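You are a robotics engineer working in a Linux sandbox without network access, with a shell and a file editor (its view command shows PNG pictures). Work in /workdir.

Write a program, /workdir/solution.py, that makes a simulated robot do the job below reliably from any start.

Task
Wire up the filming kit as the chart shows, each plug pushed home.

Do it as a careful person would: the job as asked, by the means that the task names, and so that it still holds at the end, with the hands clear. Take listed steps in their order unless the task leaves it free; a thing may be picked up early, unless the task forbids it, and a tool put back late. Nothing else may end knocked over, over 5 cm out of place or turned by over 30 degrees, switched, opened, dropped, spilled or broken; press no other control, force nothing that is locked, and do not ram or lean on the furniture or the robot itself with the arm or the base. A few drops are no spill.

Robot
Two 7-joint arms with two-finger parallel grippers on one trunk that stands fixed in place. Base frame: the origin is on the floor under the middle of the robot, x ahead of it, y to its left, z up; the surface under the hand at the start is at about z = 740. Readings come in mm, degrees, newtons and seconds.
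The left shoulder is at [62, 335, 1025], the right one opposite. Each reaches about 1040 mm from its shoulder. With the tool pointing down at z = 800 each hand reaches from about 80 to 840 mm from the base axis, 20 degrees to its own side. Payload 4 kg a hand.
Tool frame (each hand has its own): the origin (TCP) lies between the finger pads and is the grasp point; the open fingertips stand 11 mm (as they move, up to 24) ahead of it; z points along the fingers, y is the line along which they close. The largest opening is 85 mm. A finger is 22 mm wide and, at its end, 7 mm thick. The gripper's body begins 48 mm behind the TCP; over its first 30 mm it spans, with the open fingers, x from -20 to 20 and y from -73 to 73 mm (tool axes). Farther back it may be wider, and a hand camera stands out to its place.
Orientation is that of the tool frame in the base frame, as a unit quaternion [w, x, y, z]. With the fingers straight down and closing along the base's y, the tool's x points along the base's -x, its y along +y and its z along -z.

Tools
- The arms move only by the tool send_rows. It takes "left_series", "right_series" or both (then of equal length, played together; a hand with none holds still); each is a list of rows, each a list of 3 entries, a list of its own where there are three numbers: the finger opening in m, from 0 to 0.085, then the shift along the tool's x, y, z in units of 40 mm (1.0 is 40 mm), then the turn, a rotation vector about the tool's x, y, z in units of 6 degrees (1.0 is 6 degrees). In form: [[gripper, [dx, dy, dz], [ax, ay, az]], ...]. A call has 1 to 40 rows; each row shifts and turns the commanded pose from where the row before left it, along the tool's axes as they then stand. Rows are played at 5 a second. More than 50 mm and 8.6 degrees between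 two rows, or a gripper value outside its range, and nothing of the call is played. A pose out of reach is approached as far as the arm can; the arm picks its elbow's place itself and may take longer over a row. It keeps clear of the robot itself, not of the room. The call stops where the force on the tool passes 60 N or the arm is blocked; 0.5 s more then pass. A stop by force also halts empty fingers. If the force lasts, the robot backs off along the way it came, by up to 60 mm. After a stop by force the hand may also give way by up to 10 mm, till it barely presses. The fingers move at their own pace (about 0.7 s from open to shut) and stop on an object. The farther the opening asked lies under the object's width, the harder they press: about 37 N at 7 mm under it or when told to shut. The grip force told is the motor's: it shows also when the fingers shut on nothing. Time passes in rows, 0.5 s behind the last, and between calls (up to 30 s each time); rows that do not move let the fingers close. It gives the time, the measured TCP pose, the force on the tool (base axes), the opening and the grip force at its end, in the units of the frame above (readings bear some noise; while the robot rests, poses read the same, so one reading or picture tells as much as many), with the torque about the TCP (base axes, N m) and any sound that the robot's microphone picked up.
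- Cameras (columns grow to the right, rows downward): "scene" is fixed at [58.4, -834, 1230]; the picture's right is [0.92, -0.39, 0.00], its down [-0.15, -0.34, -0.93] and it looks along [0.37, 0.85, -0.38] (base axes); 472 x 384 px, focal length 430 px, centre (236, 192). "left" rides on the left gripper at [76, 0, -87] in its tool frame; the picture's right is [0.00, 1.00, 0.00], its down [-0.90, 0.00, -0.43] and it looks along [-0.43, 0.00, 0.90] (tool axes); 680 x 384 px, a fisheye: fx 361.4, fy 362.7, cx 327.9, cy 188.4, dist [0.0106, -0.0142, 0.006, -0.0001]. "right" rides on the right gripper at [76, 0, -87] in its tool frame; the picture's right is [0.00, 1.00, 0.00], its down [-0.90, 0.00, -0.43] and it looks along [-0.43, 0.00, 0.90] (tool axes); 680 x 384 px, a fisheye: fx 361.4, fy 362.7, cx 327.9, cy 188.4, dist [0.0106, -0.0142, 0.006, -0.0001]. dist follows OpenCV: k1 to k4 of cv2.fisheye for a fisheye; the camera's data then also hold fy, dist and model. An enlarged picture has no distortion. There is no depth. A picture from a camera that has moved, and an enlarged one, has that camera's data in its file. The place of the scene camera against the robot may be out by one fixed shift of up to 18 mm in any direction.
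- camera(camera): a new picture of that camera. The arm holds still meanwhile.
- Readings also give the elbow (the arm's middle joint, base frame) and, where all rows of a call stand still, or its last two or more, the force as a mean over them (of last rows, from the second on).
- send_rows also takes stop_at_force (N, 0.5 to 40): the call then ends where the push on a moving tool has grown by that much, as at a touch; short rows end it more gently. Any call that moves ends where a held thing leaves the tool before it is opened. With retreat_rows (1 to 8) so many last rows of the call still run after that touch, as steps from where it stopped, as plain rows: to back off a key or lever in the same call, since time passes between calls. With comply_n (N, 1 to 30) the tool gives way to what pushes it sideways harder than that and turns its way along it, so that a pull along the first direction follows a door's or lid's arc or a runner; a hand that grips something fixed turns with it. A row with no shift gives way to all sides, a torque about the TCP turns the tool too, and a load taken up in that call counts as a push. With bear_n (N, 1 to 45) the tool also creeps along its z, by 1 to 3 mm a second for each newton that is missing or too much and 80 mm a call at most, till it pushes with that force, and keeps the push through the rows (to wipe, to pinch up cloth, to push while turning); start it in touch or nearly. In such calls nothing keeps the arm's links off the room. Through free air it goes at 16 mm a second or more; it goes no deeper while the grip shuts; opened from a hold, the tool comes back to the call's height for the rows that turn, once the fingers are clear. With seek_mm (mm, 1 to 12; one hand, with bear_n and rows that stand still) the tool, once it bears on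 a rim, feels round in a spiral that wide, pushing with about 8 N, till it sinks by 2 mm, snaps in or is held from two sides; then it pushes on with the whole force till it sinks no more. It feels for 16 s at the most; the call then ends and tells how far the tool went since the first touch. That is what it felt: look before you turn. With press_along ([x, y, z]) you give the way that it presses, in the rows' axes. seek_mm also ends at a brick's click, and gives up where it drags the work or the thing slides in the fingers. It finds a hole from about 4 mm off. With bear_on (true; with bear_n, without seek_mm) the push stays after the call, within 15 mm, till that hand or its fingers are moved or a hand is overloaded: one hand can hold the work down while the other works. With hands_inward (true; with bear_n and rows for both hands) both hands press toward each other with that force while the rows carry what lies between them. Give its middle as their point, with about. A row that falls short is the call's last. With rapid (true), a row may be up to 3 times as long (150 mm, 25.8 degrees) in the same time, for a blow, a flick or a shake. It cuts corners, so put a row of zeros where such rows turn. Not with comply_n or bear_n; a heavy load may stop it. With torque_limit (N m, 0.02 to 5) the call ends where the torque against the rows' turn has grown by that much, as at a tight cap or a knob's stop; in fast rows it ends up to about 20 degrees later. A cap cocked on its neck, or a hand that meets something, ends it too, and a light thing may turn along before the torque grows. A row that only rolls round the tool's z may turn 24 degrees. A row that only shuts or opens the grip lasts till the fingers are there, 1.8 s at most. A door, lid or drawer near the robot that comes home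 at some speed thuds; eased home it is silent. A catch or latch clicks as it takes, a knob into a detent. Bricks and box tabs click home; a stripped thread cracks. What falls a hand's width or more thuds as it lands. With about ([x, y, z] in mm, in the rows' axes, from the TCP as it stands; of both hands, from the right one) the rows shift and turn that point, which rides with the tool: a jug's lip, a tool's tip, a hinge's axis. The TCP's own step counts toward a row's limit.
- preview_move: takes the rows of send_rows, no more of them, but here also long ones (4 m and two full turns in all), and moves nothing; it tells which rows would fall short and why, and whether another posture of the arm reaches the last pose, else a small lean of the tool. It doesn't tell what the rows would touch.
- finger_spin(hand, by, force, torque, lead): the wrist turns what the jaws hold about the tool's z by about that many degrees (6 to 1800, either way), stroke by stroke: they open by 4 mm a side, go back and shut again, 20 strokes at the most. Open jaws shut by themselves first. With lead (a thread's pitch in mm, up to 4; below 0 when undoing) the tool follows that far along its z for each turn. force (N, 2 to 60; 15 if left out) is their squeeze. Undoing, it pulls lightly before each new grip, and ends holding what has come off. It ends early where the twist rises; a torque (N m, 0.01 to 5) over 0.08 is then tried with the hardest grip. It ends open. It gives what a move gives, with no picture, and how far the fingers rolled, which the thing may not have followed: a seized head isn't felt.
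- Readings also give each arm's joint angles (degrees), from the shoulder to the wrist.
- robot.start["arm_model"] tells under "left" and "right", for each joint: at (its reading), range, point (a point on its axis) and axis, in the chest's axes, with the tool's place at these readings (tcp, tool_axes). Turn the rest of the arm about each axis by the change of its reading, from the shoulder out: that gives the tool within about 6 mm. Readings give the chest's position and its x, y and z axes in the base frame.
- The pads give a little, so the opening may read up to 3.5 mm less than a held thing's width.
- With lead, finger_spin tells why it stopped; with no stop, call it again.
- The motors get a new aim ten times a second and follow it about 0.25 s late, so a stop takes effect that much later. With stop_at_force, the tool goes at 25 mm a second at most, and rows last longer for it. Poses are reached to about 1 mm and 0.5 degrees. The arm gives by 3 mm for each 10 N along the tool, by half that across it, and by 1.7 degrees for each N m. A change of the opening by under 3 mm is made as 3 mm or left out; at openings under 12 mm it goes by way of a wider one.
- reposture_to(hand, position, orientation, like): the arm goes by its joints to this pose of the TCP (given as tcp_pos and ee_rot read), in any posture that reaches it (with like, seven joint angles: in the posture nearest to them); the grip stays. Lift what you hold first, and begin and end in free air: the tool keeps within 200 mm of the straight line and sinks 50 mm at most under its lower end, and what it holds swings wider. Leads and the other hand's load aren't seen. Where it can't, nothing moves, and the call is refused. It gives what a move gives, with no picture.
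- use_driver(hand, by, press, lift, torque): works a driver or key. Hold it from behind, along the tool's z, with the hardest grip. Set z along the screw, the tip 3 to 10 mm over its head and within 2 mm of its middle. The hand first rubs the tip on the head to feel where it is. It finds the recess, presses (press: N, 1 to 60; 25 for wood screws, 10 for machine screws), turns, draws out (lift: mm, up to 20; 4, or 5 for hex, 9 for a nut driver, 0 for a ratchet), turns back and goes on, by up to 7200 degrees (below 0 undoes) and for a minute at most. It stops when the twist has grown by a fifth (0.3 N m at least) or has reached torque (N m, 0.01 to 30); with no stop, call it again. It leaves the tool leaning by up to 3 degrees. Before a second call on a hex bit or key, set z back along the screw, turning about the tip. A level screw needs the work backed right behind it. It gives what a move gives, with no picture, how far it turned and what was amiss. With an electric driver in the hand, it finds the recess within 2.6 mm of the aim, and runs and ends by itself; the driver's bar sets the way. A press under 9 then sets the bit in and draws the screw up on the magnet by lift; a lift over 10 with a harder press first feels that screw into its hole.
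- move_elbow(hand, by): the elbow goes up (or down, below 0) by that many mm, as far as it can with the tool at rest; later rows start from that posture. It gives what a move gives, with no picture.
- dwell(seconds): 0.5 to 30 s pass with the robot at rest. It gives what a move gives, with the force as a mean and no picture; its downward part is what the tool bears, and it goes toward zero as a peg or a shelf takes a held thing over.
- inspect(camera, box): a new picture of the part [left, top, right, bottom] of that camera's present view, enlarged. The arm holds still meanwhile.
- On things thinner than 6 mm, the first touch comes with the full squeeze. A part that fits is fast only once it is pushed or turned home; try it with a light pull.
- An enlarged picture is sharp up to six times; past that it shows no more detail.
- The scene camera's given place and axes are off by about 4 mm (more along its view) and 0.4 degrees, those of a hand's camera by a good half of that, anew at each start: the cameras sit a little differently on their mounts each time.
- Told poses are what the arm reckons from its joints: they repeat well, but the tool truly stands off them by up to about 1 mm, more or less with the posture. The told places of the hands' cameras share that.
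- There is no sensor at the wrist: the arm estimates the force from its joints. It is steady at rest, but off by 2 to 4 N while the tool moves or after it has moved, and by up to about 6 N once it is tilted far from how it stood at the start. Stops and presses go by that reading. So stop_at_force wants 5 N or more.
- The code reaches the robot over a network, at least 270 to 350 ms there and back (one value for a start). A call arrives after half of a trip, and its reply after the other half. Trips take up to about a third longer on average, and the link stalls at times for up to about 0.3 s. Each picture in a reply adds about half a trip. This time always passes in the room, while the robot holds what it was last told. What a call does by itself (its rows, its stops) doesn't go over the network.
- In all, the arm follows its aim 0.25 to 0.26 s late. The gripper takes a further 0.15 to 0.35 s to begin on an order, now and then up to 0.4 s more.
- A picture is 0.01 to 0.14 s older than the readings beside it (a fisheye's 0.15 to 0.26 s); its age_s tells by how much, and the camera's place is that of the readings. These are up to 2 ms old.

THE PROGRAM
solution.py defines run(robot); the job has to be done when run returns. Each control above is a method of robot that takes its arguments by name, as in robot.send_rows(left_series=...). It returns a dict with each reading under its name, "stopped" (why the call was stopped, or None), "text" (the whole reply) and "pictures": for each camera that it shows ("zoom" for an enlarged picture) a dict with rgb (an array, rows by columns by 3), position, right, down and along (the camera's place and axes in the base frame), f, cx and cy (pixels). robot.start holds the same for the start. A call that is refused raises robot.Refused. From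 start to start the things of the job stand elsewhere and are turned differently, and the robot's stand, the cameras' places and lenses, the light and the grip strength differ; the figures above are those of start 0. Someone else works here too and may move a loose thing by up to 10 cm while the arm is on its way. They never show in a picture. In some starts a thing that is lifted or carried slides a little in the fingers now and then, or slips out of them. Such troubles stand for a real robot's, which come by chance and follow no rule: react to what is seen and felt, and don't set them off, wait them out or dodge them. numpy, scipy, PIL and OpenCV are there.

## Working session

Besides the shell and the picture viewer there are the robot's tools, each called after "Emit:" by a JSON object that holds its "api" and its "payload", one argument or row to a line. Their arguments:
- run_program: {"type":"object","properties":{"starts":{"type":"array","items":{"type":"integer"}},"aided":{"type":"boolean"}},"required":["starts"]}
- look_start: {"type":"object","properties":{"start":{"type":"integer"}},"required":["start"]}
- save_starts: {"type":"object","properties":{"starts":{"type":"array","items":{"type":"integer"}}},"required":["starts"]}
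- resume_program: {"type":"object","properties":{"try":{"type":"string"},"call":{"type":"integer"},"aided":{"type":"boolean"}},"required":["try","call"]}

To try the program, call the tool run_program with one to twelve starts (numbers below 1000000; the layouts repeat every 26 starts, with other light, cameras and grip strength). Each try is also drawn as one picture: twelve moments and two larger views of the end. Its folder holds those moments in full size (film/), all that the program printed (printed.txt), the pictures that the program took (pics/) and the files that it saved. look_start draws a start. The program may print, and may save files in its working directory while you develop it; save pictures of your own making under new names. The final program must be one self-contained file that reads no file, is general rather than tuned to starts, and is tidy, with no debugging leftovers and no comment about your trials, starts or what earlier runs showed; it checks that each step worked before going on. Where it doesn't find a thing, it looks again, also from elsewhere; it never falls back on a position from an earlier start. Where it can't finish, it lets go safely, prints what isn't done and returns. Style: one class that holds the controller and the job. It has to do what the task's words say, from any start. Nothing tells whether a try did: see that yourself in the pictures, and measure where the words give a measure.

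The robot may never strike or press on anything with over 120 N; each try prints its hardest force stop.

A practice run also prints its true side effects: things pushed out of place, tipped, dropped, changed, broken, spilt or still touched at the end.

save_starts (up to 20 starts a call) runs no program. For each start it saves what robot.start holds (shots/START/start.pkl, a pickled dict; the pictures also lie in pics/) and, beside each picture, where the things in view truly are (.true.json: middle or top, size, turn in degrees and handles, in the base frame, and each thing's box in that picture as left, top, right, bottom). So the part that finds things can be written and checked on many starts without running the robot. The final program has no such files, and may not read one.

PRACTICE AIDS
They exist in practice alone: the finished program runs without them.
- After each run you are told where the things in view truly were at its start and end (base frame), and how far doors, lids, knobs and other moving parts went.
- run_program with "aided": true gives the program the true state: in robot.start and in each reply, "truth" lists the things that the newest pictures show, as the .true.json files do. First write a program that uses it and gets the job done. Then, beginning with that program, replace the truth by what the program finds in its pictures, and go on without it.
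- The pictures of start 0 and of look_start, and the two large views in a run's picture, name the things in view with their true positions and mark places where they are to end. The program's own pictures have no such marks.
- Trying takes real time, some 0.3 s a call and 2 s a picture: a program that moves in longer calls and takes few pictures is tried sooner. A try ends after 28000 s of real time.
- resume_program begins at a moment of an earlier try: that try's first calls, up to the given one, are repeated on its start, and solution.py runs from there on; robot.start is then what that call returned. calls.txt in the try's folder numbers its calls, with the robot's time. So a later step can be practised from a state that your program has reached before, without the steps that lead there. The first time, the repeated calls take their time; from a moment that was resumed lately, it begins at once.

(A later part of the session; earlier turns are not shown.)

View /workdir/v/m0.png

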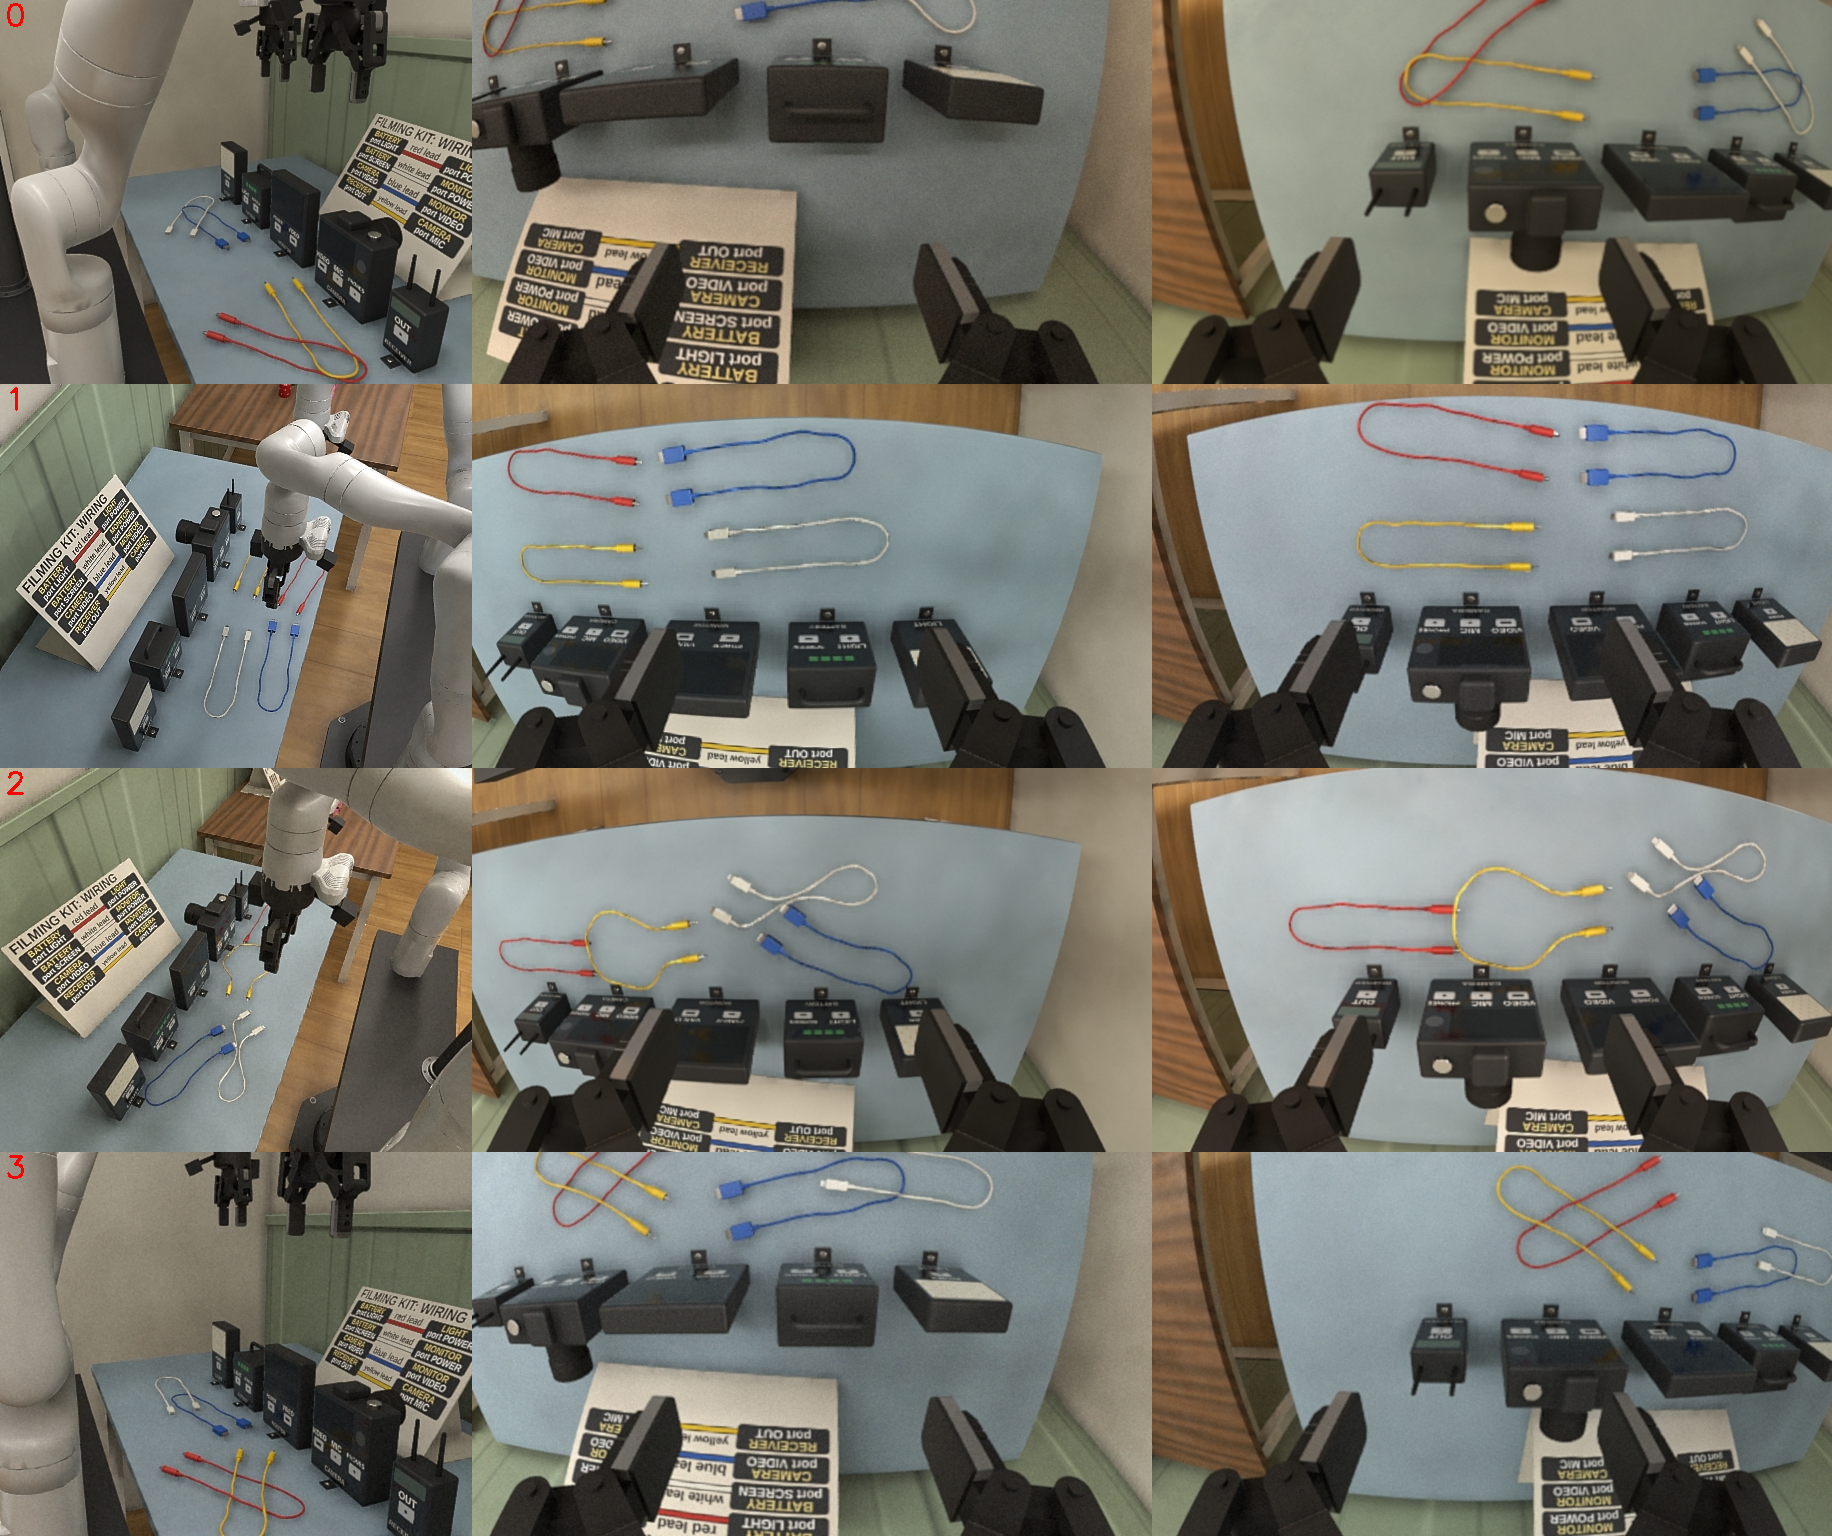

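View /workdir/v/m4.png

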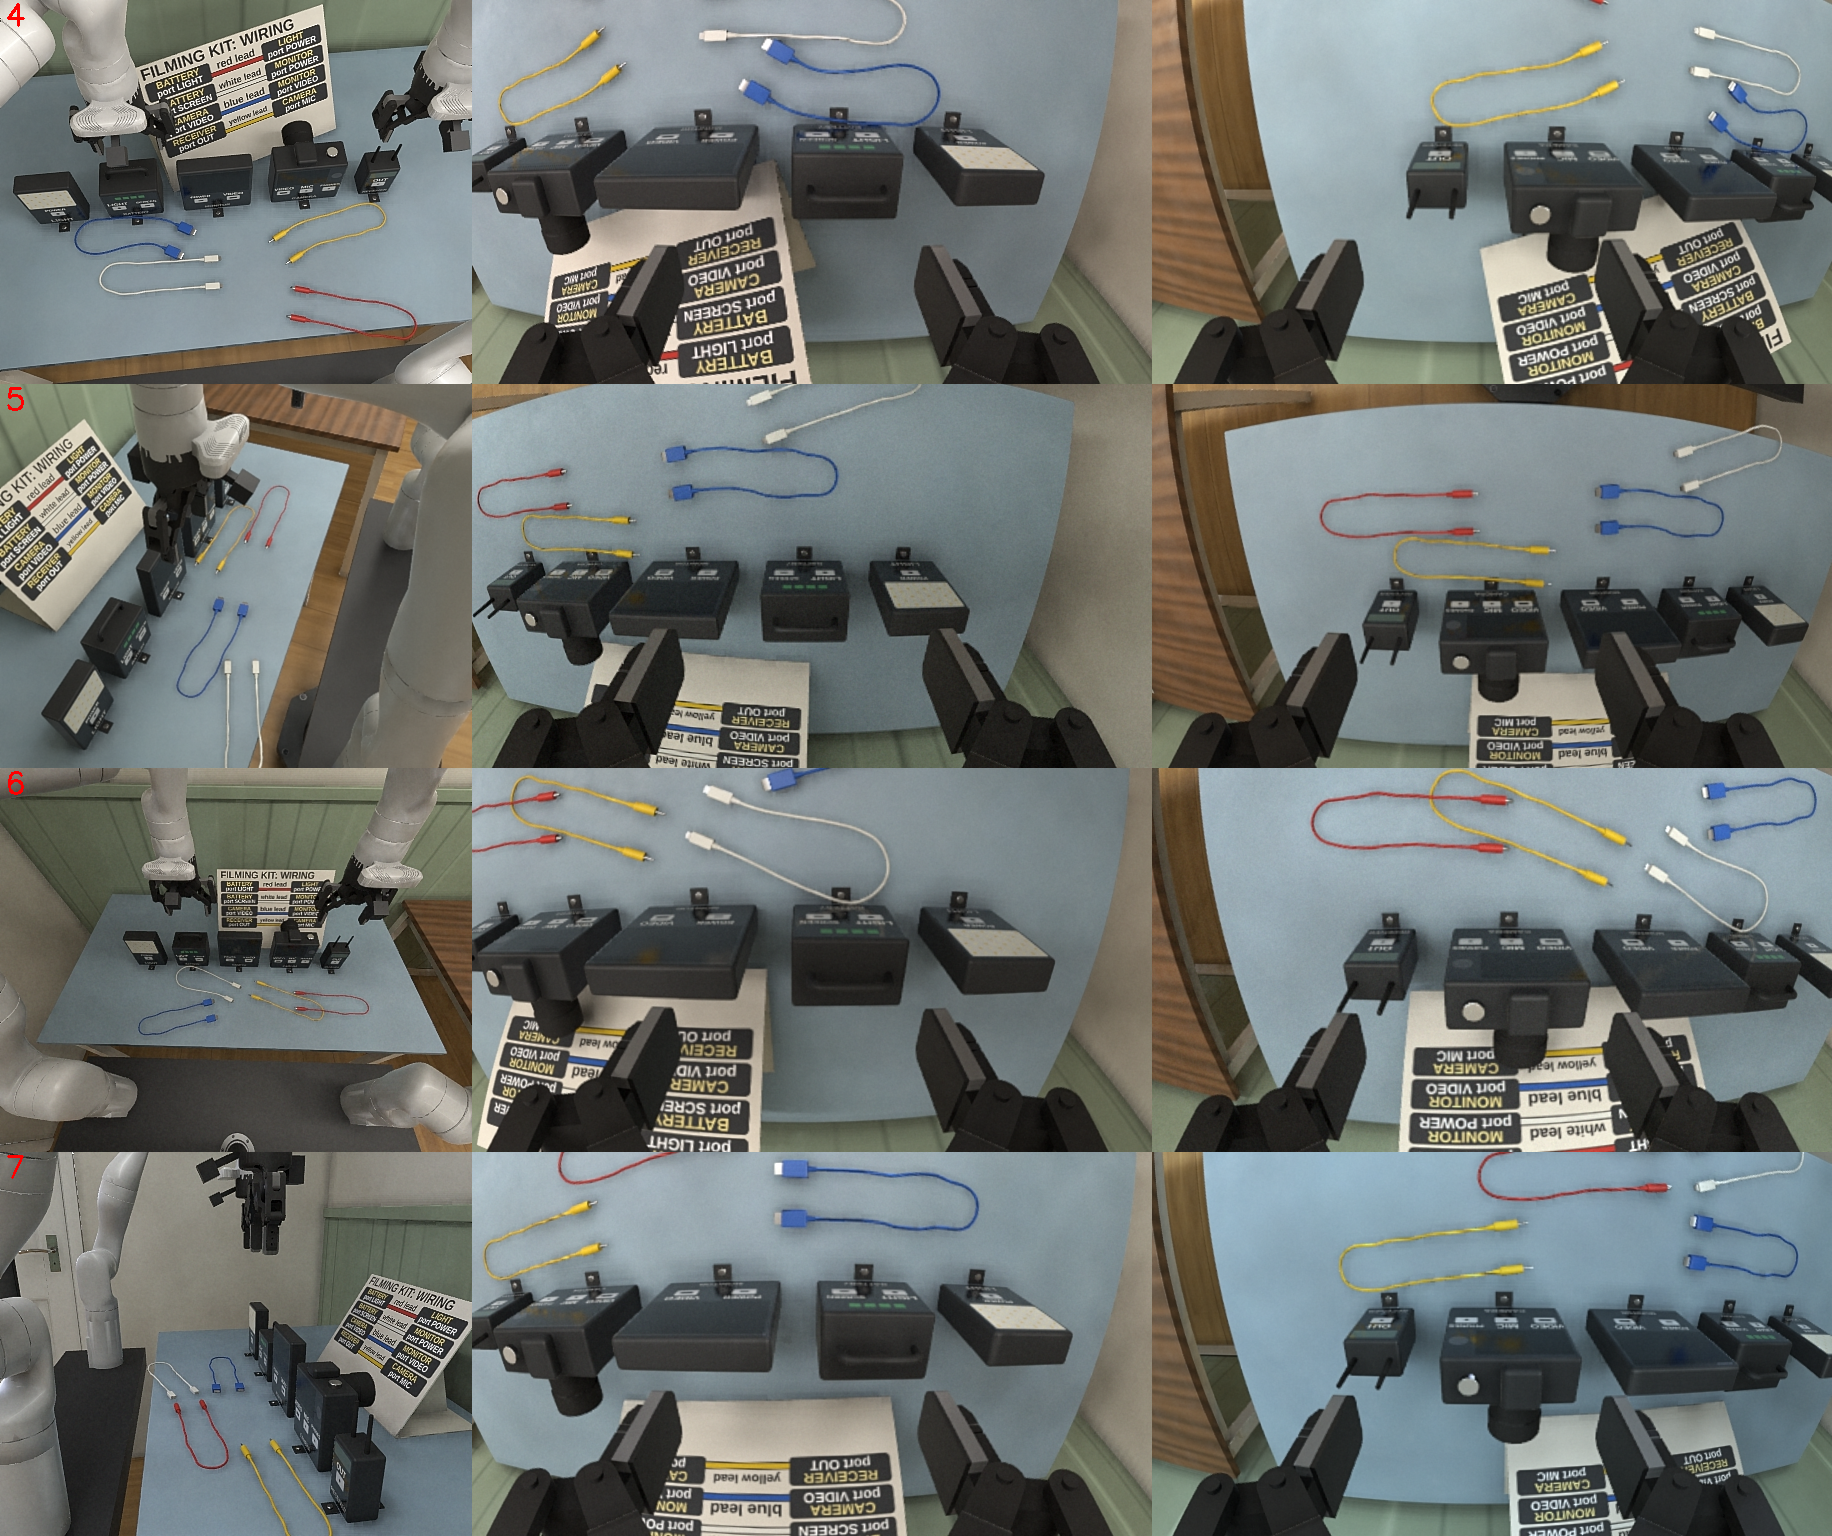

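```bash
cd /workdir; cat > dev/mont2.py <<'E'
import pickle,cv2,numpy as np,sys,json
ims=[]
for s in range(8,26):
    d=pickle.load(open(f'shots/{s}/start.pkl','rb'))
    r=d['pictures']['scene']['rgb'].copy()
    cv2.putText(r,str(s),(5,25),0,1,(255,0,0),2)
    ims.append(r)
ims+= [ims[0]*0]*2
cv2.imwrite('v/sc.png',np.vstack([np.hstack(ims[i:i+4]) for i in range(0,20,4)])[:,:,::-1])
for s in range(26):
    T={}
    for c in ('scene','left','right'):
        for t in json.load(open(f'shots/{s}/pics/000_{c}.true.json'))['things']:
            T[(t['name'],tuple(t['centre']))]=t
    print(s,' | '.join(f"{k[0][0] if 'plug' in k[0] else 'CH'} {int(k[1][0])},{int(k[1][1])},{int(k[1][2])} y{int(t['yaw'])} t{t['tilt']}" for k,t in sorted(T.items()) if 'lead' not in k[0]), set(k[0] for k in T if 'plug' not in k[0] and 'lead' not in k[0] and 'chart' not in k[0]), set(tuple(t['size']) for k,t in T.items() if 'plug' in k[0])-{(12,12,50),(14,9,46),(21,12,49),(12,12,54)})
E
python3 dev/mont2.py
```

```text
0 b 383,-9,746 y-170 t90 | b 443,2,746 y-173 t90 | r 259,-297,746 y43 t90 | r 295,-263,746 y37 t90 | w 289,108,744 y150 t90 | w 341,71,745 y148 t89 | CH 769,-164,873 y-94 t0 | y 402,-214,746 y-5 t90 | y 461,-221,746 y-7 t90 set() set()
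1 b 392,26,746 y-174 t90 | b 452,32,746 y-174 t90 | r 394,-48,746 y-11 t90 | r 453,-59,746 y-11 t90 | w 506,81,744 y-175 t90 | w 565,86,744 y-175 t90 | y 524,-67,746 y-1 t90 | y 584,-68,746 y-1 t90 set() set()
2 b 451,142,746 y142 t90 | b 498,105,746 y142 t90 | r 492,-243,746 y-2 t90 | r 553,-245,746 y-2 t90 | w 400,63,744 y147 t90 | w 450,30,744 y147 t90 | y 463,-39,746 y10 t90 | y 522,-28,746 y10 t90 set() set()
3 b 394,-41,746 y-167 t90 | b 452,-28,746 y-167 t90 | r 257,-157,746 y35 t90 | r 308,-124,746 y32 t90 | w 329,103,744 y176 t90 | w 390,104,745 y174 t89 | y 390,-150,746 y-31 t90 | y 440,-181,746 y-39 t90 set() set()
4 b 406,61,746 y149 t90 | b 457,30,746 y149 t90 | r 237,-186,746 y-17 t90 | r 295,-203,746 y-17 t90 | w 322,-17,744 y178 t90 | w 382,-19,744 y178 t90 | CH 706,-120,873 y-72 t0 | y 365,-200,746 y28 t90 | y 418,-171,746 y28 t90 set() set()
5 b 377,45,746 y-174 t90 | b 437,51,746 y-174 t90 | r 386,-185,746 y1 t90 | r 446,-184,746 y1 t90 | w 301,174,744 y-159 t90 | w 357,196,744 y-159 t90 | y 477,-62,746 y-4 t90 | y 536,-66,746 y-7 t90 set() set()
6 b 290,96,746 y-164 t90 | b 347,113,746 y-164 t90 | r 332,-212,746 y-3 t89 | r 393,-216,746 y-3 t90 | w 364,41,744 y155 t90 | w 418,16,744 y155 t90 | CH 690,-120,873 y-89 t0 | y 372,-55,746 y-21 t90 | y 429,-76,746 y-20 t90 set() set()
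7 b 361,99,746 y179 t90 | b 421,97,746 y179 t90 | r 262,4,746 y9 t90 | r 322,13,746 y9 t90 | w 249,79,744 y-161 t90 | w 306,99,744 y-161 t90 | CH 779,33,873 y-88 t0 | y 386,-188,746 y9 t90 | y 446,-179,746 y9 t90 set() set()
8 b 407,17,746 y179 t90 | b 467,15,746 y179 t90 | r 337,-95,746 y-27 t90 | r 391,-122,746 y-27 t90 | w 275,44,744 y-179 t90 | w 335,44,744 y-179 t90 | CH 772,-58,873 y-90 t0 | y 378,-283,746 y33 t90 | y 428,-251,746 y33 t90 set() set()
9 b 432,130,746 y-164 t90 | b 489,146,746 y-164 t90 | r 443,-131,746 y-22 t90 | r 498,-154,746 y-22 t90 | w 330,119,744 y-173 t90 | w 390,126,744 y-173 t90 | y 478,-34,746 y36 t90 | y 527,2,746 y36 t90 set() set()
10 b 386,176,746 y154 t90 | b 440,150,746 y154 t90 | r 244,-158,746 y2 t90 | r 304,-157,746 y2 t90 | w 288,3,744 y-147 t90 | w 339,35,744 y-147 t90 | y 411,-52,746 y17 t90 | y 469,-35,746 y17 t90 set() set()
11 b 466,106,746 y159 t90 | b 522,85,746 y159 t90 | r 331,-63,746 y-10 t90 | r 391,-73,746 y-10 t90 | w 346,32,744 y167 t90 | w 405,19,744 y167 t90 | y 531,-59,746 y-15 t90 | y 589,-74,746 y-15 t90 set() set()
12 b 390,169,746 y-146 t90 | b 439,202,746 y-144 t90 | r 243,-5,746 y-10 t90 | r 302,-16,746 y-10 t90 | w 247,210,744 y-163 t90 | w 294,234,744 y-168 t90 | y 396,-134,746 y32 t90 | y 447,-103,746 y32 t90 set() set()
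13 b 434,104,746 y144 t90 | b 482,69,746 y144 t90 | r 251,-97,746 y15 t90 | r 311,-85,746 y13 t90 | w 272,39,744 y-152 t90 | w 325,67,744 y-152 t90 | CH 689,-84,873 y-94 t0 | y 357,-132,746 y-6 t89 | y 417,-138,746 y-7 t90 set() set()
14 b 406,188,746 y173 t90 | b 465,181,746 y173 t90 | r 264,-81,746 y-18 t90 | r 321,-100,746 y-18 t90 | w 271,58,744 y180 t90 | w 331,57,744 y180 t90 | y 357,-20,746 y-11 t90 | y 416,-31,746 y-11 t90 set() set()
15 b 421,127,746 y-177 t90 | b 481,130,746 y-177 t90 | r 318,124,746 y-17 t90 | r 376,107,746 y-17 t90 | w 307,195,744 y168 t90 | w 365,183,744 y168 t90 | y 399,31,746 y15 t90 | y 456,47,746 y15 t90 set() set()
16 b 429,125,746 y153 t90 | b 482,97,746 y153 t90 | r 362,21,746 y-3 t90 | r 422,18,746 y-3 t90 | w 251,133,744 y146 t90 | w 301,99,744 y146 t90 | y 406,-118,746 y-14 t90 | y 465,-131,746 y-13 t90 set() set()
17 b 474,201,746 y175 t90 | b 534,195,746 y175 t90 | r 320,71,746 y-3 t90 | r 380,68,746 y-3 t90 | w 307,141,744 y-178 t90 | w 367,143,744 y-178 t90 | y 451,27,746 y1 t90 | y 511,28,746 y1 t90 set() set()
18 b 363,116,746 y153 t90 | b 417,89,746 y153 t90 | r 325,-235,746 y-8 t90 | r 384,-244,746 y-10 t90 | w 279,-13,744 y144 t90 | w 328,-48,744 y144 t90 | CH 709,-27,873 y-93 t0 | y 406,-106,746 y-20 t90 | y 463,-126,746 y-20 t90 set() set()
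19 b 471,163,746 y172 t89 | b 530,154,746 y172 t90 | r 362,-143,746 y-16 t90 | r 420,-160,746 y-16 t90 | w 385,21,744 y161 t90 | w 442,2,744 y161 t90 | y 486,-55,746 y-14 t90 | y 545,-69,746 y-14 t90 set() set()
20 b 436,190,746 y-155 t90 | b 491,214,746 y-155 t90 | r 284,-119,746 y13 t90 | r 342,-105,746 y13 t90 | w 343,68,744 y-167 t90 | w 401,82,744 y-167 t90 | y 543,-19,746 y3 t90 | y 602,-16,746 y3 t90 set() set()
21 b 379,131,746 y157 t90 | b 435,108,746 y155 t90 | r 296,-141,746 y32 t90 | r 347,-110,746 y32 t90 | w 319,84,744 y156 t90 | w 362,35,744 y148 t90 | y 421,-135,746 y33 t90 | y 471,-102,746 y33 t90 set() set()
22 b 420,69,746 y155 t90 | b 474,45,746 y155 t90 | r 394,-206,746 y7 t90 | r 453,-198,746 y7 t90 | w 391,179,744 y178 t90 | w 451,177,744 y178 t90 | y 378,-72,746 y-16 t90 | y 435,-90,746 y-16 t90 set() set()
23 b 335,32,746 y176 t90 | b 395,27,746 y176 t90 | r 299,-91,746 y36 t90 | r 348,-56,746 y36 t90 | w 293,194,744 y-174 t90 | w 352,200,744 y-174 t90 | y 473,-85,746 y15 t90 | y 531,-70,746 y15 t90 set() set()
24 b 435,217,746 y177 t90 | b 495,213,746 y177 t90 | r 289,-76,746 y1 t90 | r 348,-76,746 y-2 t90 | w 355,37,744 y-146 t90 | w 405,71,744 y-146 t90 | y 409,-89,746 y-22 t90 | y 465,-112,746 y-22 t90 set() set()
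25 b 508,5,746 y-165 t90 | b 569,23,746 y-170 t90 | r 471,-134,746 y4 t90 | r 532,-130,746 y4 t90 | w 390,-4,744 y153 t90 | w 443,-33,744 y150 t90 | y 500,-202,746 y-33 t90 | y 550,-235,746 y-33 t90 set() set()
```

View /workdir/v/sc.png

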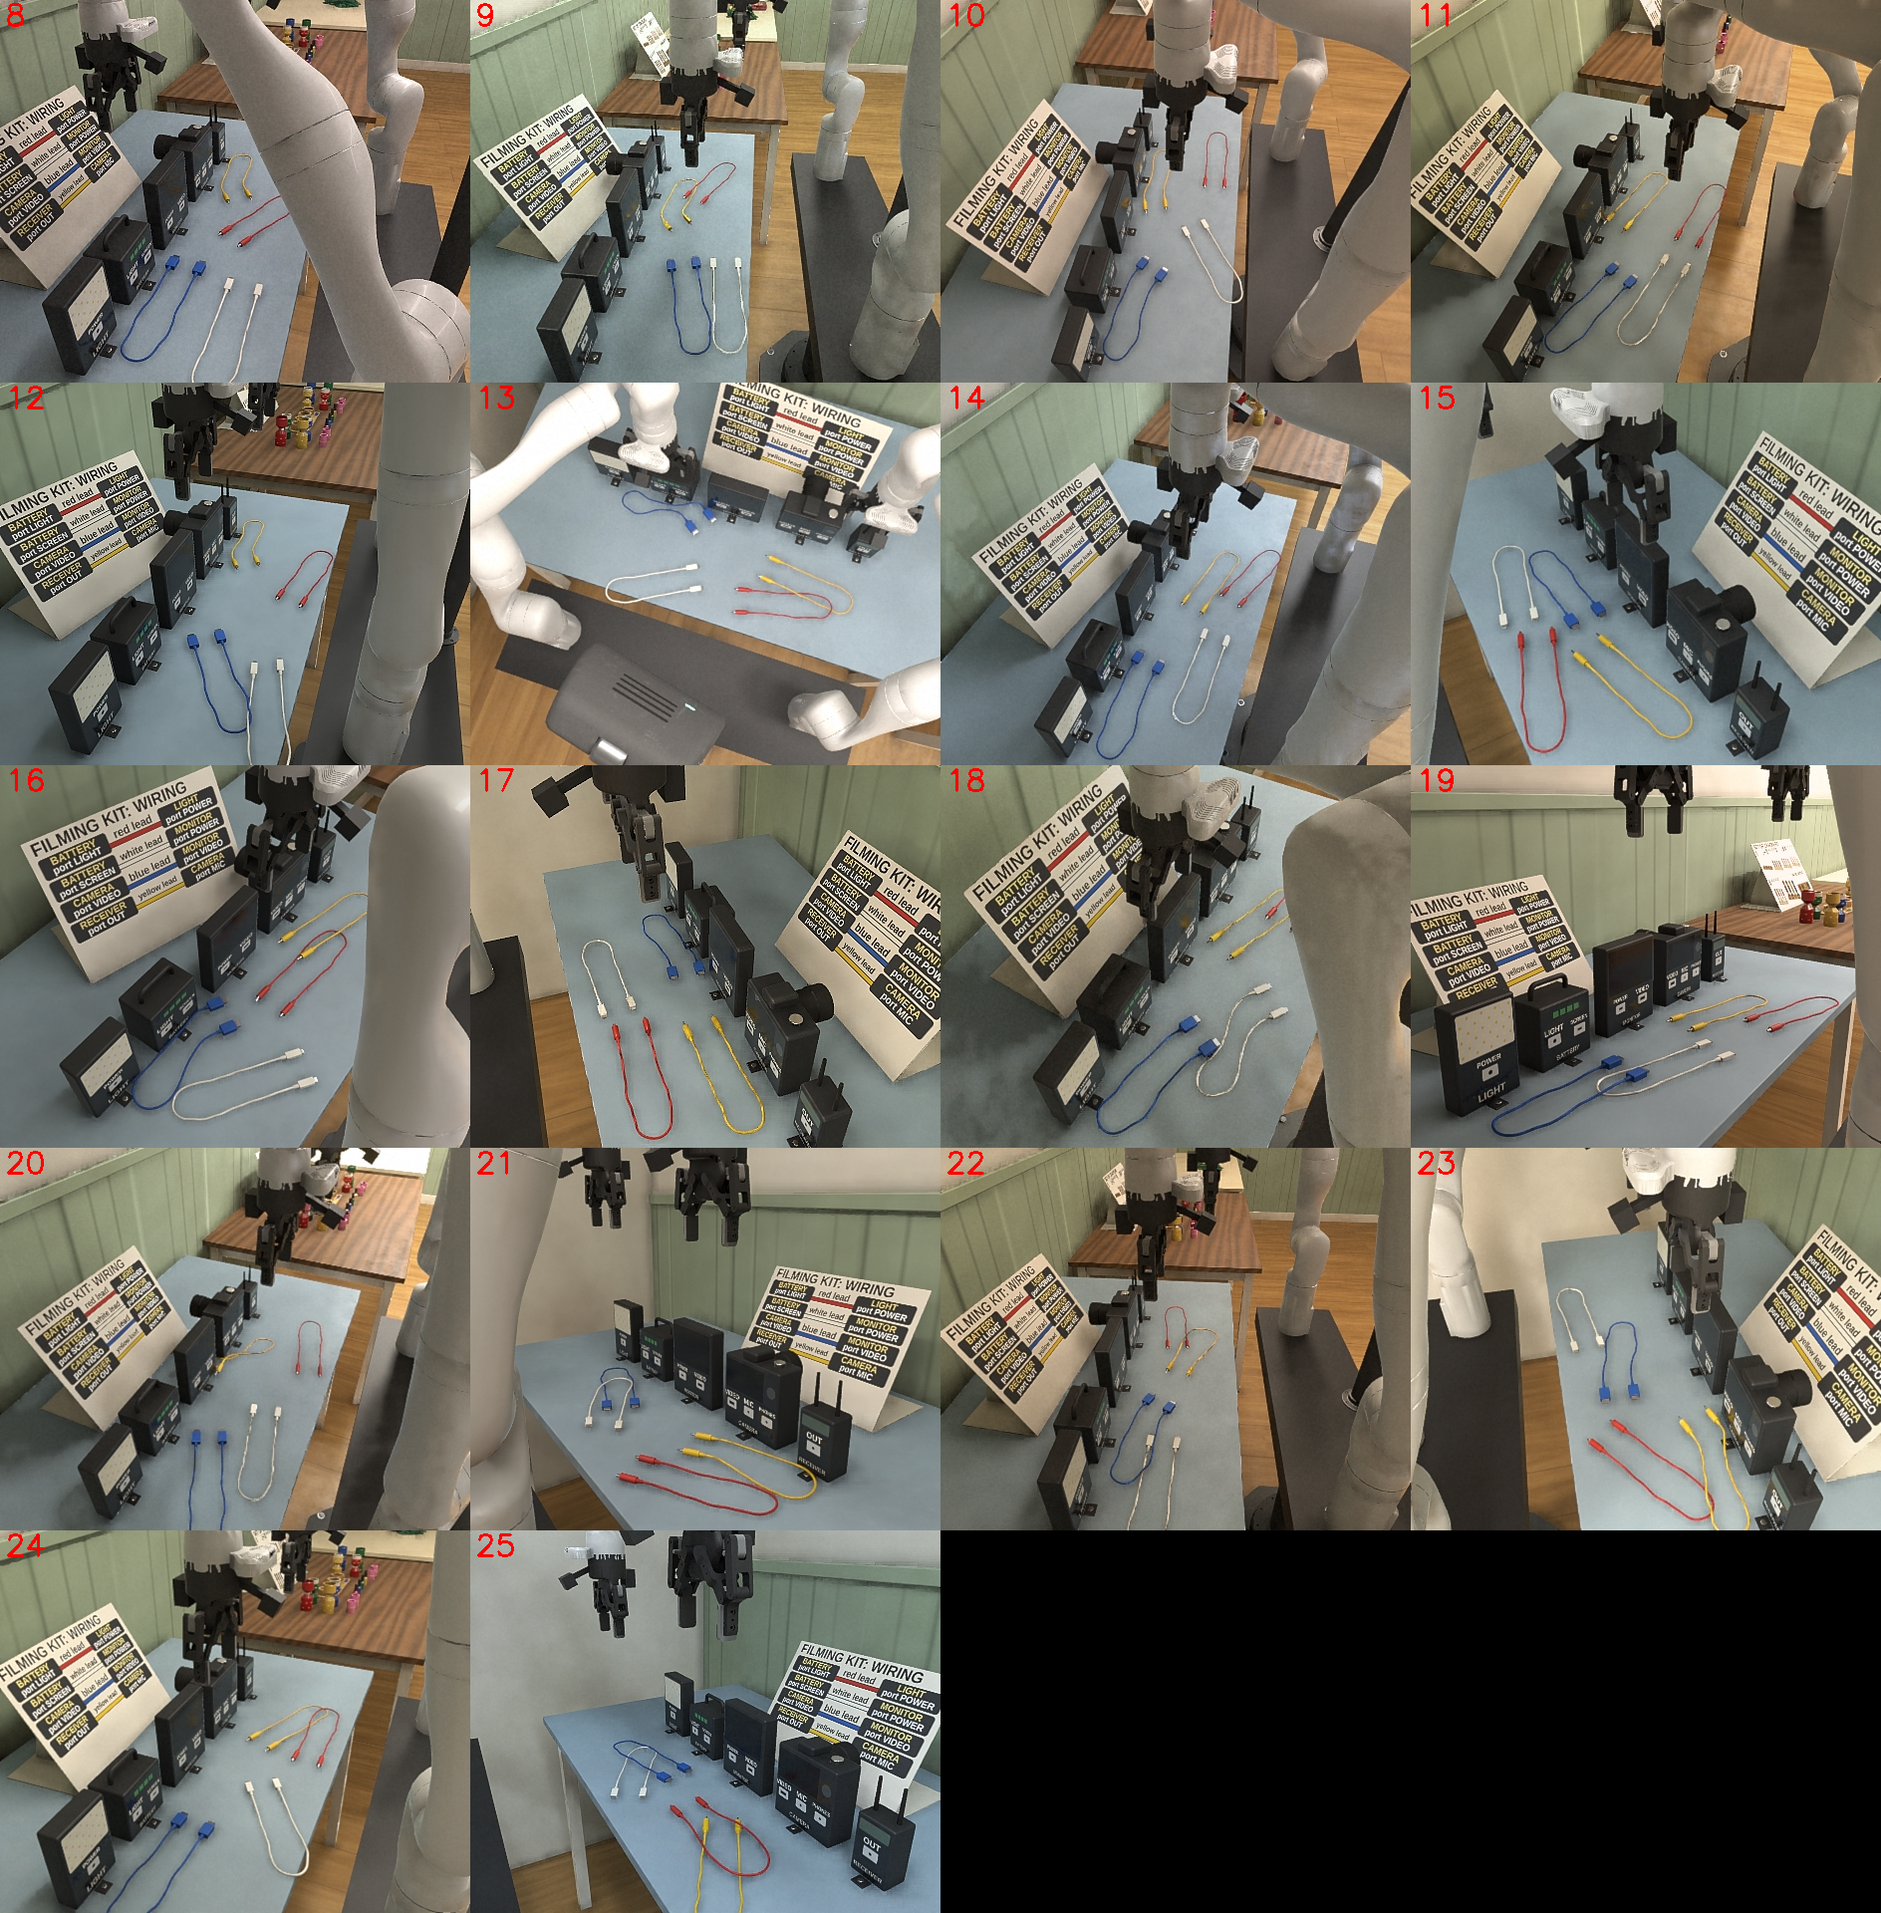

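```bash
cd /workdir; cat > dev/base.py <<'E'
import numpy as np, cv2, pickle
from scipy.spatial.transform import Rotation as Rot

def quat_R(q): return Rot.from_quat([q[1],q[2],q[3],q[0]]).as_matrix()
def R_quat(R):
    x,y,z,w=Rot.from_matrix(R).as_quat(); return [float(w),float(x),float(y),float(z)]
def tool_R(yaw,tilt):
    return Rot.from_euler('z',yaw,degrees=True).as_matrix()@Rot.from_euler('y',180-tilt,degrees=True).as_matrix()

class B:
    def __init__(s,robot):
        s.r=robot; s.last=robot.start; s.n=0
        s.g={h:min(0.085,robot.start[h+'_width']/1000) for h in('left','right')}
    def pose(s,h): return np.array(s.last[h+'_tcp_pos'],float),quat_R(s.last[h+'_ee_rot'])
    def rows(s,h,p,R,step=40,ast=8,g=None):
        p0,R0=s.pose(h)
        rv=Rot.from_matrix(R0.T@R).as_rotvec()
        n=int(max(1,np.ceil(np.linalg.norm(p-p0)/step),np.ceil(np.degrees(np.linalg.norm(rv))/ast)))
        if g is not None: s.g[h]=g
        out=[];Rc=R0
        for i in range(n):
            out.append([s.g[h],(Rc.T@(p-p0)/n/40).tolist(),(np.degrees(rv)/n/6).tolist()])
            Rc=Rc@Rot.from_rotvec(rv/n).as_matrix()
        return out
    def go(s,h,p,R,step=40,g=None,**kw):
        p=np.array(p,float)
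        rows=s.rows(h,p,R,step,g=g)
        s.last=s.r.send_rows(**{h+'_series':rows},**kw)
        q,Q=s.pose(h)
        print(h,'go',p.round(1),'err',(q-p).round(1),np.degrees(Rot.from_matrix(Q.T@R).magnitude()).round(2),s.last['stopped'],s.last[h+'_joint angles'],list(s.last['pictures']))
        return s.last
    def save(s,name,rep):
        pickle.dump(rep,open(name+'.pkl','wb'))
E
cat > dev/ex1.py <<'E'
def run(robot):
    b=B(robot)
    print(robot.start.get('truth'))
    r=b.go('right',[380,-450,1100],tool_R(0,0)); print(r['text'])
    b.go('left',[380,100,1050],tool_R(0,20))
    for i,y in enumerate([250,90,-70,-230]):
        r=b.go('left',[450,y,860],tool_R(0,45)); b.save(f'a{i}',r)
        r=robot.inspect(camera='left',box=[230,60,430,220]); b.save(f'z{i}',r)
    print(r['text'])
    for i,(x,y) in enumerate([(443,2),(341,71),(402,-214),(295,-263)]):
        b.go('left',[x,y,900],tool_R(0,0))
        r=b.go('left',[x,y,790],tool_R(0,0)); b.save(f'p{i}',r)
        r=robot.inspect(camera='left',box=[230,100,430,260]); b.save(f'q{i}',r)
        b.go('left',[x,y,900],tool_R(0,0))
E
cat dev/base.py dev/ex1.py > solution.py
```

```text
(no output)
```

Emit:
{"api": "run_program", "payload": {
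  "starts": [0],
  "aided": true
}}

```text
start 0: the program ran to its end; ended at 43 s after 26 calls; force stops 0; side effects: none; picture: runs/003_start0/film.png
truly, at the start (base frame, mm): red lead middle [367.0, -380.0, 744.0]; red plug middle [259.0, -297.0, 746.0], turned 43.0 degrees; red plug middle [295.0, -263.0, 746.0], turned 37.0 degrees; white lead middle [388.0, 201.0, 744.0]; white plug middle [289.0, 108.0, 744.0], turned 150.0 degrees; white plug middle [341.0, 71.0, 745.0], turned 148.0 degrees; blue lead middle [392.0, 130.0, 744.0]; blue plug middle [383.0, -9.0, 746.0], turned -170.0 degrees; blue plug middle [443.0, 2.0, 746.0], turned -173.0 degrees; yellow lead middle [417.0, -354.0, 744.0]; yellow plug middle [402.0, -214.0, 746.0], turned -5.0 degrees; yellow plug middle [461.0, -221.0, 746.0], turned -7.0 degrees; wiring chart middle [769.0, -164.0, 873.0], turned -94.0 degrees
truly, at the end (base frame, mm): red lead middle [367.0, -380.0, 744.0]; red plug middle [259.0, -297.0, 746.0], turned 43.0 degrees; red plug middle [295.0, -263.0, 746.0], turned 37.0 degrees; white lead middle [388.0, 201.0, 744.0]; white plug middle [289.0, 108.0, 744.0], turned 150.0 degrees; white plug middle [341.0, 71.0, 745.0], turned 148.0 degrees; blue lead middle [392.0, 130.0, 744.0]; blue plug middle [383.0, -9.0, 746.0], turned -170.0 degrees; blue plug middle [443.0, 2.0, 746.0], turned -173.0 degrees; yellow lead middle [417.0, -354.0, 744.0]; yellow plug middle [402.0, -214.0, 746.0], turned -5.0 degrees; yellow plug middle [461.0, -221.0, 746.0], turned -7.0 degrees
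eft_ft_force: [-1.4, -0.5, -1.8]
left_wrist_torque: [0.07, -0.24, -0.05]
left_width: 85.1
left_gripper_force: 0.1
left_joint angles: [23.6, 36.2, -14.9, 44.2, 8.8, 100.5, 145.9]
left_elbow: [288.9, 236.0, 1365.2]
right_tcp_pos: [379.3, -449.9, 1099.6]
right_ee_rot: [0.003, -0.002, 1.0, 0.003]
right_ft_force: [0.5, 0.6, 1.3]
right_wrist_torque: [0.11, 0.01, 0.04]
right_width: 85.1
right_gripper_force: 0.0
right_joint angles: [99.1, -42.8, 66.7, 94.1, 39.5, 102.0, 150.7]
right_elbow: [113.8, -606.0, 1338.1]
right joints allow a turn about the tool's z of: [360.0, -40.0]
chest position: [0.1, 0.1, 1024.9]
chest axes: [[1.0, 0.0, 0.0], [0.0, 1.0, 0.0], [0.0, 0.0, 1.0]]
left go [ 380.  100. 1050.] err [-0.4  0.5  0.7] 0.47 None [28.6, 2.7, -19.1, 106.8, 18.6, 57.8, 124.4] []
left go [450. 250. 860.] err [-15.8 -32.2  39.9] 5.85 None [15.6, 14.9, -19.7, 144.8, 116.7, 28.6, 35.0] []
left go [450.  90. 860.] err [ 0.3 -0.1  1.6] 0.24 None [35.9, 34.1, -24.6, 134.1, 108.3, 51.3, 24.8] []
left go [450. -70. 860.] err [-1.3  0.  -0.9] 0.12 None [49.4, 43.7, -26.2, 107.6, 87.6, 57.8, 43.9] []
left go [ 450. -230.  860.] err [0.5 0.4 0.1] 0.35 None [59.7, 57.3, -26.8, 73.4, 77.1, 67.5, 63.6] []
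3.17 times; it has an f, cx and cy of its own
left go [443.   2. 900.] err [ 0.3 -0.8 -1.6] 0.67 None [10.6, 45.7, -54.0, 86.3, 38.5, 67.5, 109.3] []
left go [443.   2. 790.] err [1.2 0.6 0.7] 0.11 None [13.3, 54.3, -47.8, 92.0, 46.7, 55.6, 102.8] []
left go [443.   2. 900.] err [-1.7 -0.7 -1.1] 0.11 None [11.1, 45.8, -53.9, 86.1, 38.6, 68.2, 108.5] []
left go [341.  71. 900.] err [ 0.2  0.3 -0.3] 0.36 None [2.1, 33.4, -59.3, 110.0, 34.9, 56.6, 102.3] []
left go [341.  71. 790.] err [-0.6  0.4 -0.1] 0.16 None [11.3, 43.6, -46.1, 116.8, 48.9, 41.3, 90.9] []
left go [341.  71. 900.] err [ 0.5 -0.5  0. ] 0.0 None [1.7, 33.9, -60.0, 109.7, 35.2, 57.1, 102.1] []
left go [ 402. -214.  900.] err [1.  0.6 0.2] 0.16 None [42.4, 60.1, -47.4, 48.2, 39.9, 84.1, 104.1] []
left go [ 402. -214.  790.] err [-0.3 -1.2  1.3] 0.16 None [41.4, 67.0, -45.7, 55.6, 43.7, 72.1, 100.2] []
left go [ 402. -214.  900.] err [ 0.   0.8 -2.4] 0.36 None [42.3, 59.8, -47.2, 49.5, 40.0, 83.0, 103.4] []
left go [ 295. -263.  900.] err [0.2 0.  0.9] 0.16 None [52.3, 59.4, -48.0, 50.3, 40.2, 83.2, 92.6] []
left go [ 295. -263.  790.] err [-0.7  0.3 -0.3] 0.16 None [51.5, 66.0, -44.7, 57.9, 42.9, 70.4, 89.3] []
left go [ 295. -263.  900.] err [ 0.2 -0.8  1. ] 0.11 None [52.5, 59.7, -48.2, 49.6, 40.4, 83.8, 92.6] []
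```

```bash
cd /workdir; ls -R runs/003_start0 | head -80; head -c 2500 runs/003_start0/printed.txt; cat runs/003_start0/calls.txt | cut -c1-200
```

```text
runs/003_start0:
a0.pkl
a1.pkl
a2.pkl
a3.pkl
calls.txt
film
film.png
p0.pkl
p1.pkl
p2.pkl
p3.pkl
pics
printed.txt
q0.pkl
q1.pkl
q2.pkl
q3.pkl
solution.py
z0.pkl
z1.pkl
z2.pkl
z3.pkl

runs/003_start0/film:
00_0s.png
01_7s.png
02_7s.png
03_12s.png
04_18s.png
05_23s.png
06_23s.png
07_28s.png
08_34s.png
09_39s.png
10_39s.png
11_43s.png

runs/003_start0/pics:
000_left.json
000_left.png
000_right.json
000_right.png
000_scene.json
000_scene.png
005_zoom.json
005_zoom.png
007_zoom.json
007_zoom.png
010_zoom.json
010_zoom.png
012_zoom.json
012_zoom.png
016_zoom.json
016_zoom.png
021_zoom.json
021_zoom.png
027_zoom.json
027_zoom.png
032_zoom.json
032_zoom.png
[{'name': 'red lead', 'centre': [367.0, -380.0, 744.0], 'corners': [[418.0, -461.0, 742.0], [445.0, -438.0, 745.0], [308.0, -281.0, 746.0], [275.0, -314.0, 746.0]], 'top_z': 747.0}, {'name': 'red plug', 'centre': [259.0, -297.0, 746.0], 'size': [12.0, 12.0, 50.0], 'yaw': 43.0, 'tilt': 90, 'foot_top_z': [740.0, 752.0]}, {'name': 'red plug', 'centre': [295.0, -263.0, 746.0], 'size': [12.0, 12.0, 50.0], 'yaw': 37.0, 'tilt': 90, 'foot_top_z': [739.0, 753.0]}, {'name': 'white lead', 'centre': [388.0, 201.0, 744.0], 'corners': [[353.0, 89.0, 745.0], [459.0, 260.0, 742.0], [424.0, 286.0, 742.0], [300.0, 126.0, 744.0]], 'top_z': 746.0}, {'name': 'white plug', 'centre': [289.0, 108.0, 744.0], 'size': [14.0, 9.0, 46.0], 'yaw': 150.0, 'tilt': 90, 'foot_top_z': [740.0, 749.0]}, {'name': 'white plug', 'centre': [341.0, 71.0, 745.0], 'size': [14.0, 9.0, 46.0], 'yaw': 148.0, 'tilt': 89, 'foot_top_z': [740.0, 750.0]}, {'name': 'blue lead', 'centre': [392.0, 130.0, 744.0], 'corners': [[379.0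, 13.0, 746.0], [440.0, 24.0, 746.0], [401.0, 222.0, 743.0], [356.0, 217.0, 746.0]], 'top_z': 747.0}, {'name': 'blue plug', 'centre': [383.0, -9.0, 746.0], 'size': [21.0, 12.0, 49.0], 'yaw': -170.0, 'tilt': 90, 'foot_top_z': [740.0, 752.0]}, {'name': 'blue plug', 'centre': [443.0, 2.0, 746.0], 'size': [21.0, 12.0, 49.0], 'yaw': -173.0, 'tilt': 90, 'foot_top_z': [740.0, 752.0]}, {'name': 'yellow lead', 'centre': [417.0, -354.0, 744.0], 'corners': [[427.0, -447.0, 744.0], [458.0, -246.0, 746.0], [400.0, -239.0, 746.0], [384.0, -441.0, 746.0]], 'top_z': 747.0}, {'name': 'yellow plug', 'centre': [402.0, -214.0, 746.0], 'size': [12.0, 12.0, 54.0], 'yaw': -5.0, 'tilt': 90, 'foot_top_z': [740.0, 752.0]}, {'name': 'yellow plug', 'centre': [461.0, -221.0, 746.0], 'size': [12.0, 12.0, 54.0], 'yaw': -7.0, 'tilt': 90, 'foot_top_z': [740.0, 752.0]}, {'name': 'wiring chart', 'centre': [769.0, -164.0, 873.0], 'size': [420.0, 193.0, 265.0], 'yaw': -94.0, 'tilt': 0, 'foot_top_z': [740.0, 1005.0]}]
right go [ 380. -450. 1100.] err [-0.7  0.1 -0.4] 0.54 None [99.1, -42.8, 66.7, 94.1, 39.5, 102.0, 150.7] []
clock: 1.3
left_tcp_pos: [540.3, 56.9, 1113.4]
left_ee_rot: [0.0, 0.0, 1.0, 0.0]
left_ft_force: [-1.4, -0.5, -1.8]
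left_wrist_torque: [0.07, -0.24, -0.05]
left_width: 85.1
left_gripper_force: 0.1
left_joint angles: [23.6, 36.2, -14.9, 44.2, 8.8, 100.5, 145.9]
left_elbow: [288.9, 236.0, 1365.2]
right_tcp_pos: [379.3, -449.9, 1099.6]
right_ee_rot: [0.003, -0.002, 1.0, 0.003]
right_ft_force: [0.5, 0.6, 1.31 1.3 s send_rows
2 3.3 s send_rows
3 6.8 s send_rows
4 7.1 s inspect
5 9.7 s send_rows
6 10.1 s inspect
7 12.1 s send_rows
8 12.5 s inspect
9 14.5 s send_rows
10 14.9 s inspect
11 17.9 s send_rows
12 20.1 s send_rows
13 20.6 s inspect
14 23.0 s send_rows
15 24.7 s send_rows
16 26.3 s send_rows
17 26.7 s inspect
18 28.5 s send_rows
19 31.7 s send_rows
20 33.9 s send_rows
21 34.3 s inspect
22 36.7 s send_rows
23 39.0 s send_rows
24 40.4 s send_rows
25 40.8 s inspect
26 42.6 s send_rows
```

```bash
cd /workdir; cat > dev/mt.py <<'E'
import cv2,sys,numpy as np
def mont(ims,cols,out,scale=1):
    ims=[cv2.imread(i) if isinstance(i,str) else i for i in ims]
    if scale!=1: ims=[cv2.resize(i,None,fx=scale,fy=scale,interpolation=cv2.INTER_AREA if scale<1 else cv2.INTER_CUBIC) for i in ims]
    h=max(i.shape[0] for i in ims);w=max(i.shape[1] for i in ims)
    rows=(len(ims)+cols-1)//cols
    M=np.zeros((h*rows,w*cols,3),np.uint8)
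    for k,i in enumerate(ims): M[k//cols*h:k//cols*h+i.shape[0],k%cols*w:k%cols*w+i.shape[1]]=i
    cv2.imwrite(out,M)
if __name__=='__main__':
    mont(sys.argv[4:],int(sys.argv[2]),sys.argv[1],float(sys.argv[3]))
E
python3 dev/mt.py v/a.png 3 1 runs/003_start0/pics/*zoom.png; cat runs/003_start0/pics/007_zoom.json; python3 -c "
import pickle
d=pickle.load(open('runs/003_start0/z1.pkl','rb')); print(d.keys()); print(d['text']); print(d['pictures']['zoom']['rgb'].shape)
d=pickle.load(open('runs/003_start0/a1.pkl','rb')); print(d.keys()); print(d['text'])"
```

```text
{"position": [334.2, 89.3, 869.4], "right": [-0.0009, 1.0, -0.0033], "down": [0.3295, 0.0034, 0.9441], "along": [0.9441, -0.0003, -0.3295], "f": 1147.0, "cx": 332.4, "cy": 506.2, "age_s": 0.195}dict_keys(['stopped', 'text', '3.17 times; it has an f, cx and cy of its own', 'truth', 'pictures'])
3.17 times; it has an f, cx and cy of its own
(680, 680, 3)
dict_keys(['stopped', 'text', 'clock', 'left_tcp_pos', 'left_ee_rot', 'left_ft_force', 'left_wrist_torque', 'left_width', 'left_gripper_force', 'left_joint angles', 'left_elbow', 'right_tcp_pos', 'right_ee_rot', 'right_ft_force', 'right_wrist_torque', 'right_width', 'right_gripper_force', 'right_joint angles', 'right_elbow', "left joints allow a turn about the tool's z of", 'chest position', 'chest axes', 'truth', 'pictures'])
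clock: 9.7
left_tcp_pos: [450.3, 89.9, 861.6]
left_ee_rot: [0.384, -0.001, 0.923, -0.001]
left_ft_force: [-1.7, -1.0, -1.1]
left_wrist_torque: [-0.06, -0.33, 0.01]
left_width: 85.1
left_gripper_force: 0.2
left_joint angles: [35.9, 34.1, -24.6, 134.1, 108.3, 51.3, 24.8]
left_elbow: [252.9, 198.1, 1375.0]
right_tcp_pos: [379.7, -449.4, 1099.8]
right_ee_rot: [0.001, -0.001, 1.0, 0.001]
right_ft_force: [-0.5, 0.8, 1.2]
right_wrist_torque: [-0.03, -0.12, -0.01]
right_width: 85.1
right_gripper_force: 0.0
right_joint angles: [99.4, -42.6, 66.9, 94.0, 39.5, 102.1, 150.7]
right_elbow: [115.1, -605.0, 1338.0]
left joints allow a turn about the tool's z of: [220.0, -210.0]
chest position: [0.1, 0.1, 1024.9]
chest axes: [[1.0, 0.0, 0.0], [0.0, 1.0, 0.0], [0.0, 0.0, 1.0]]
```

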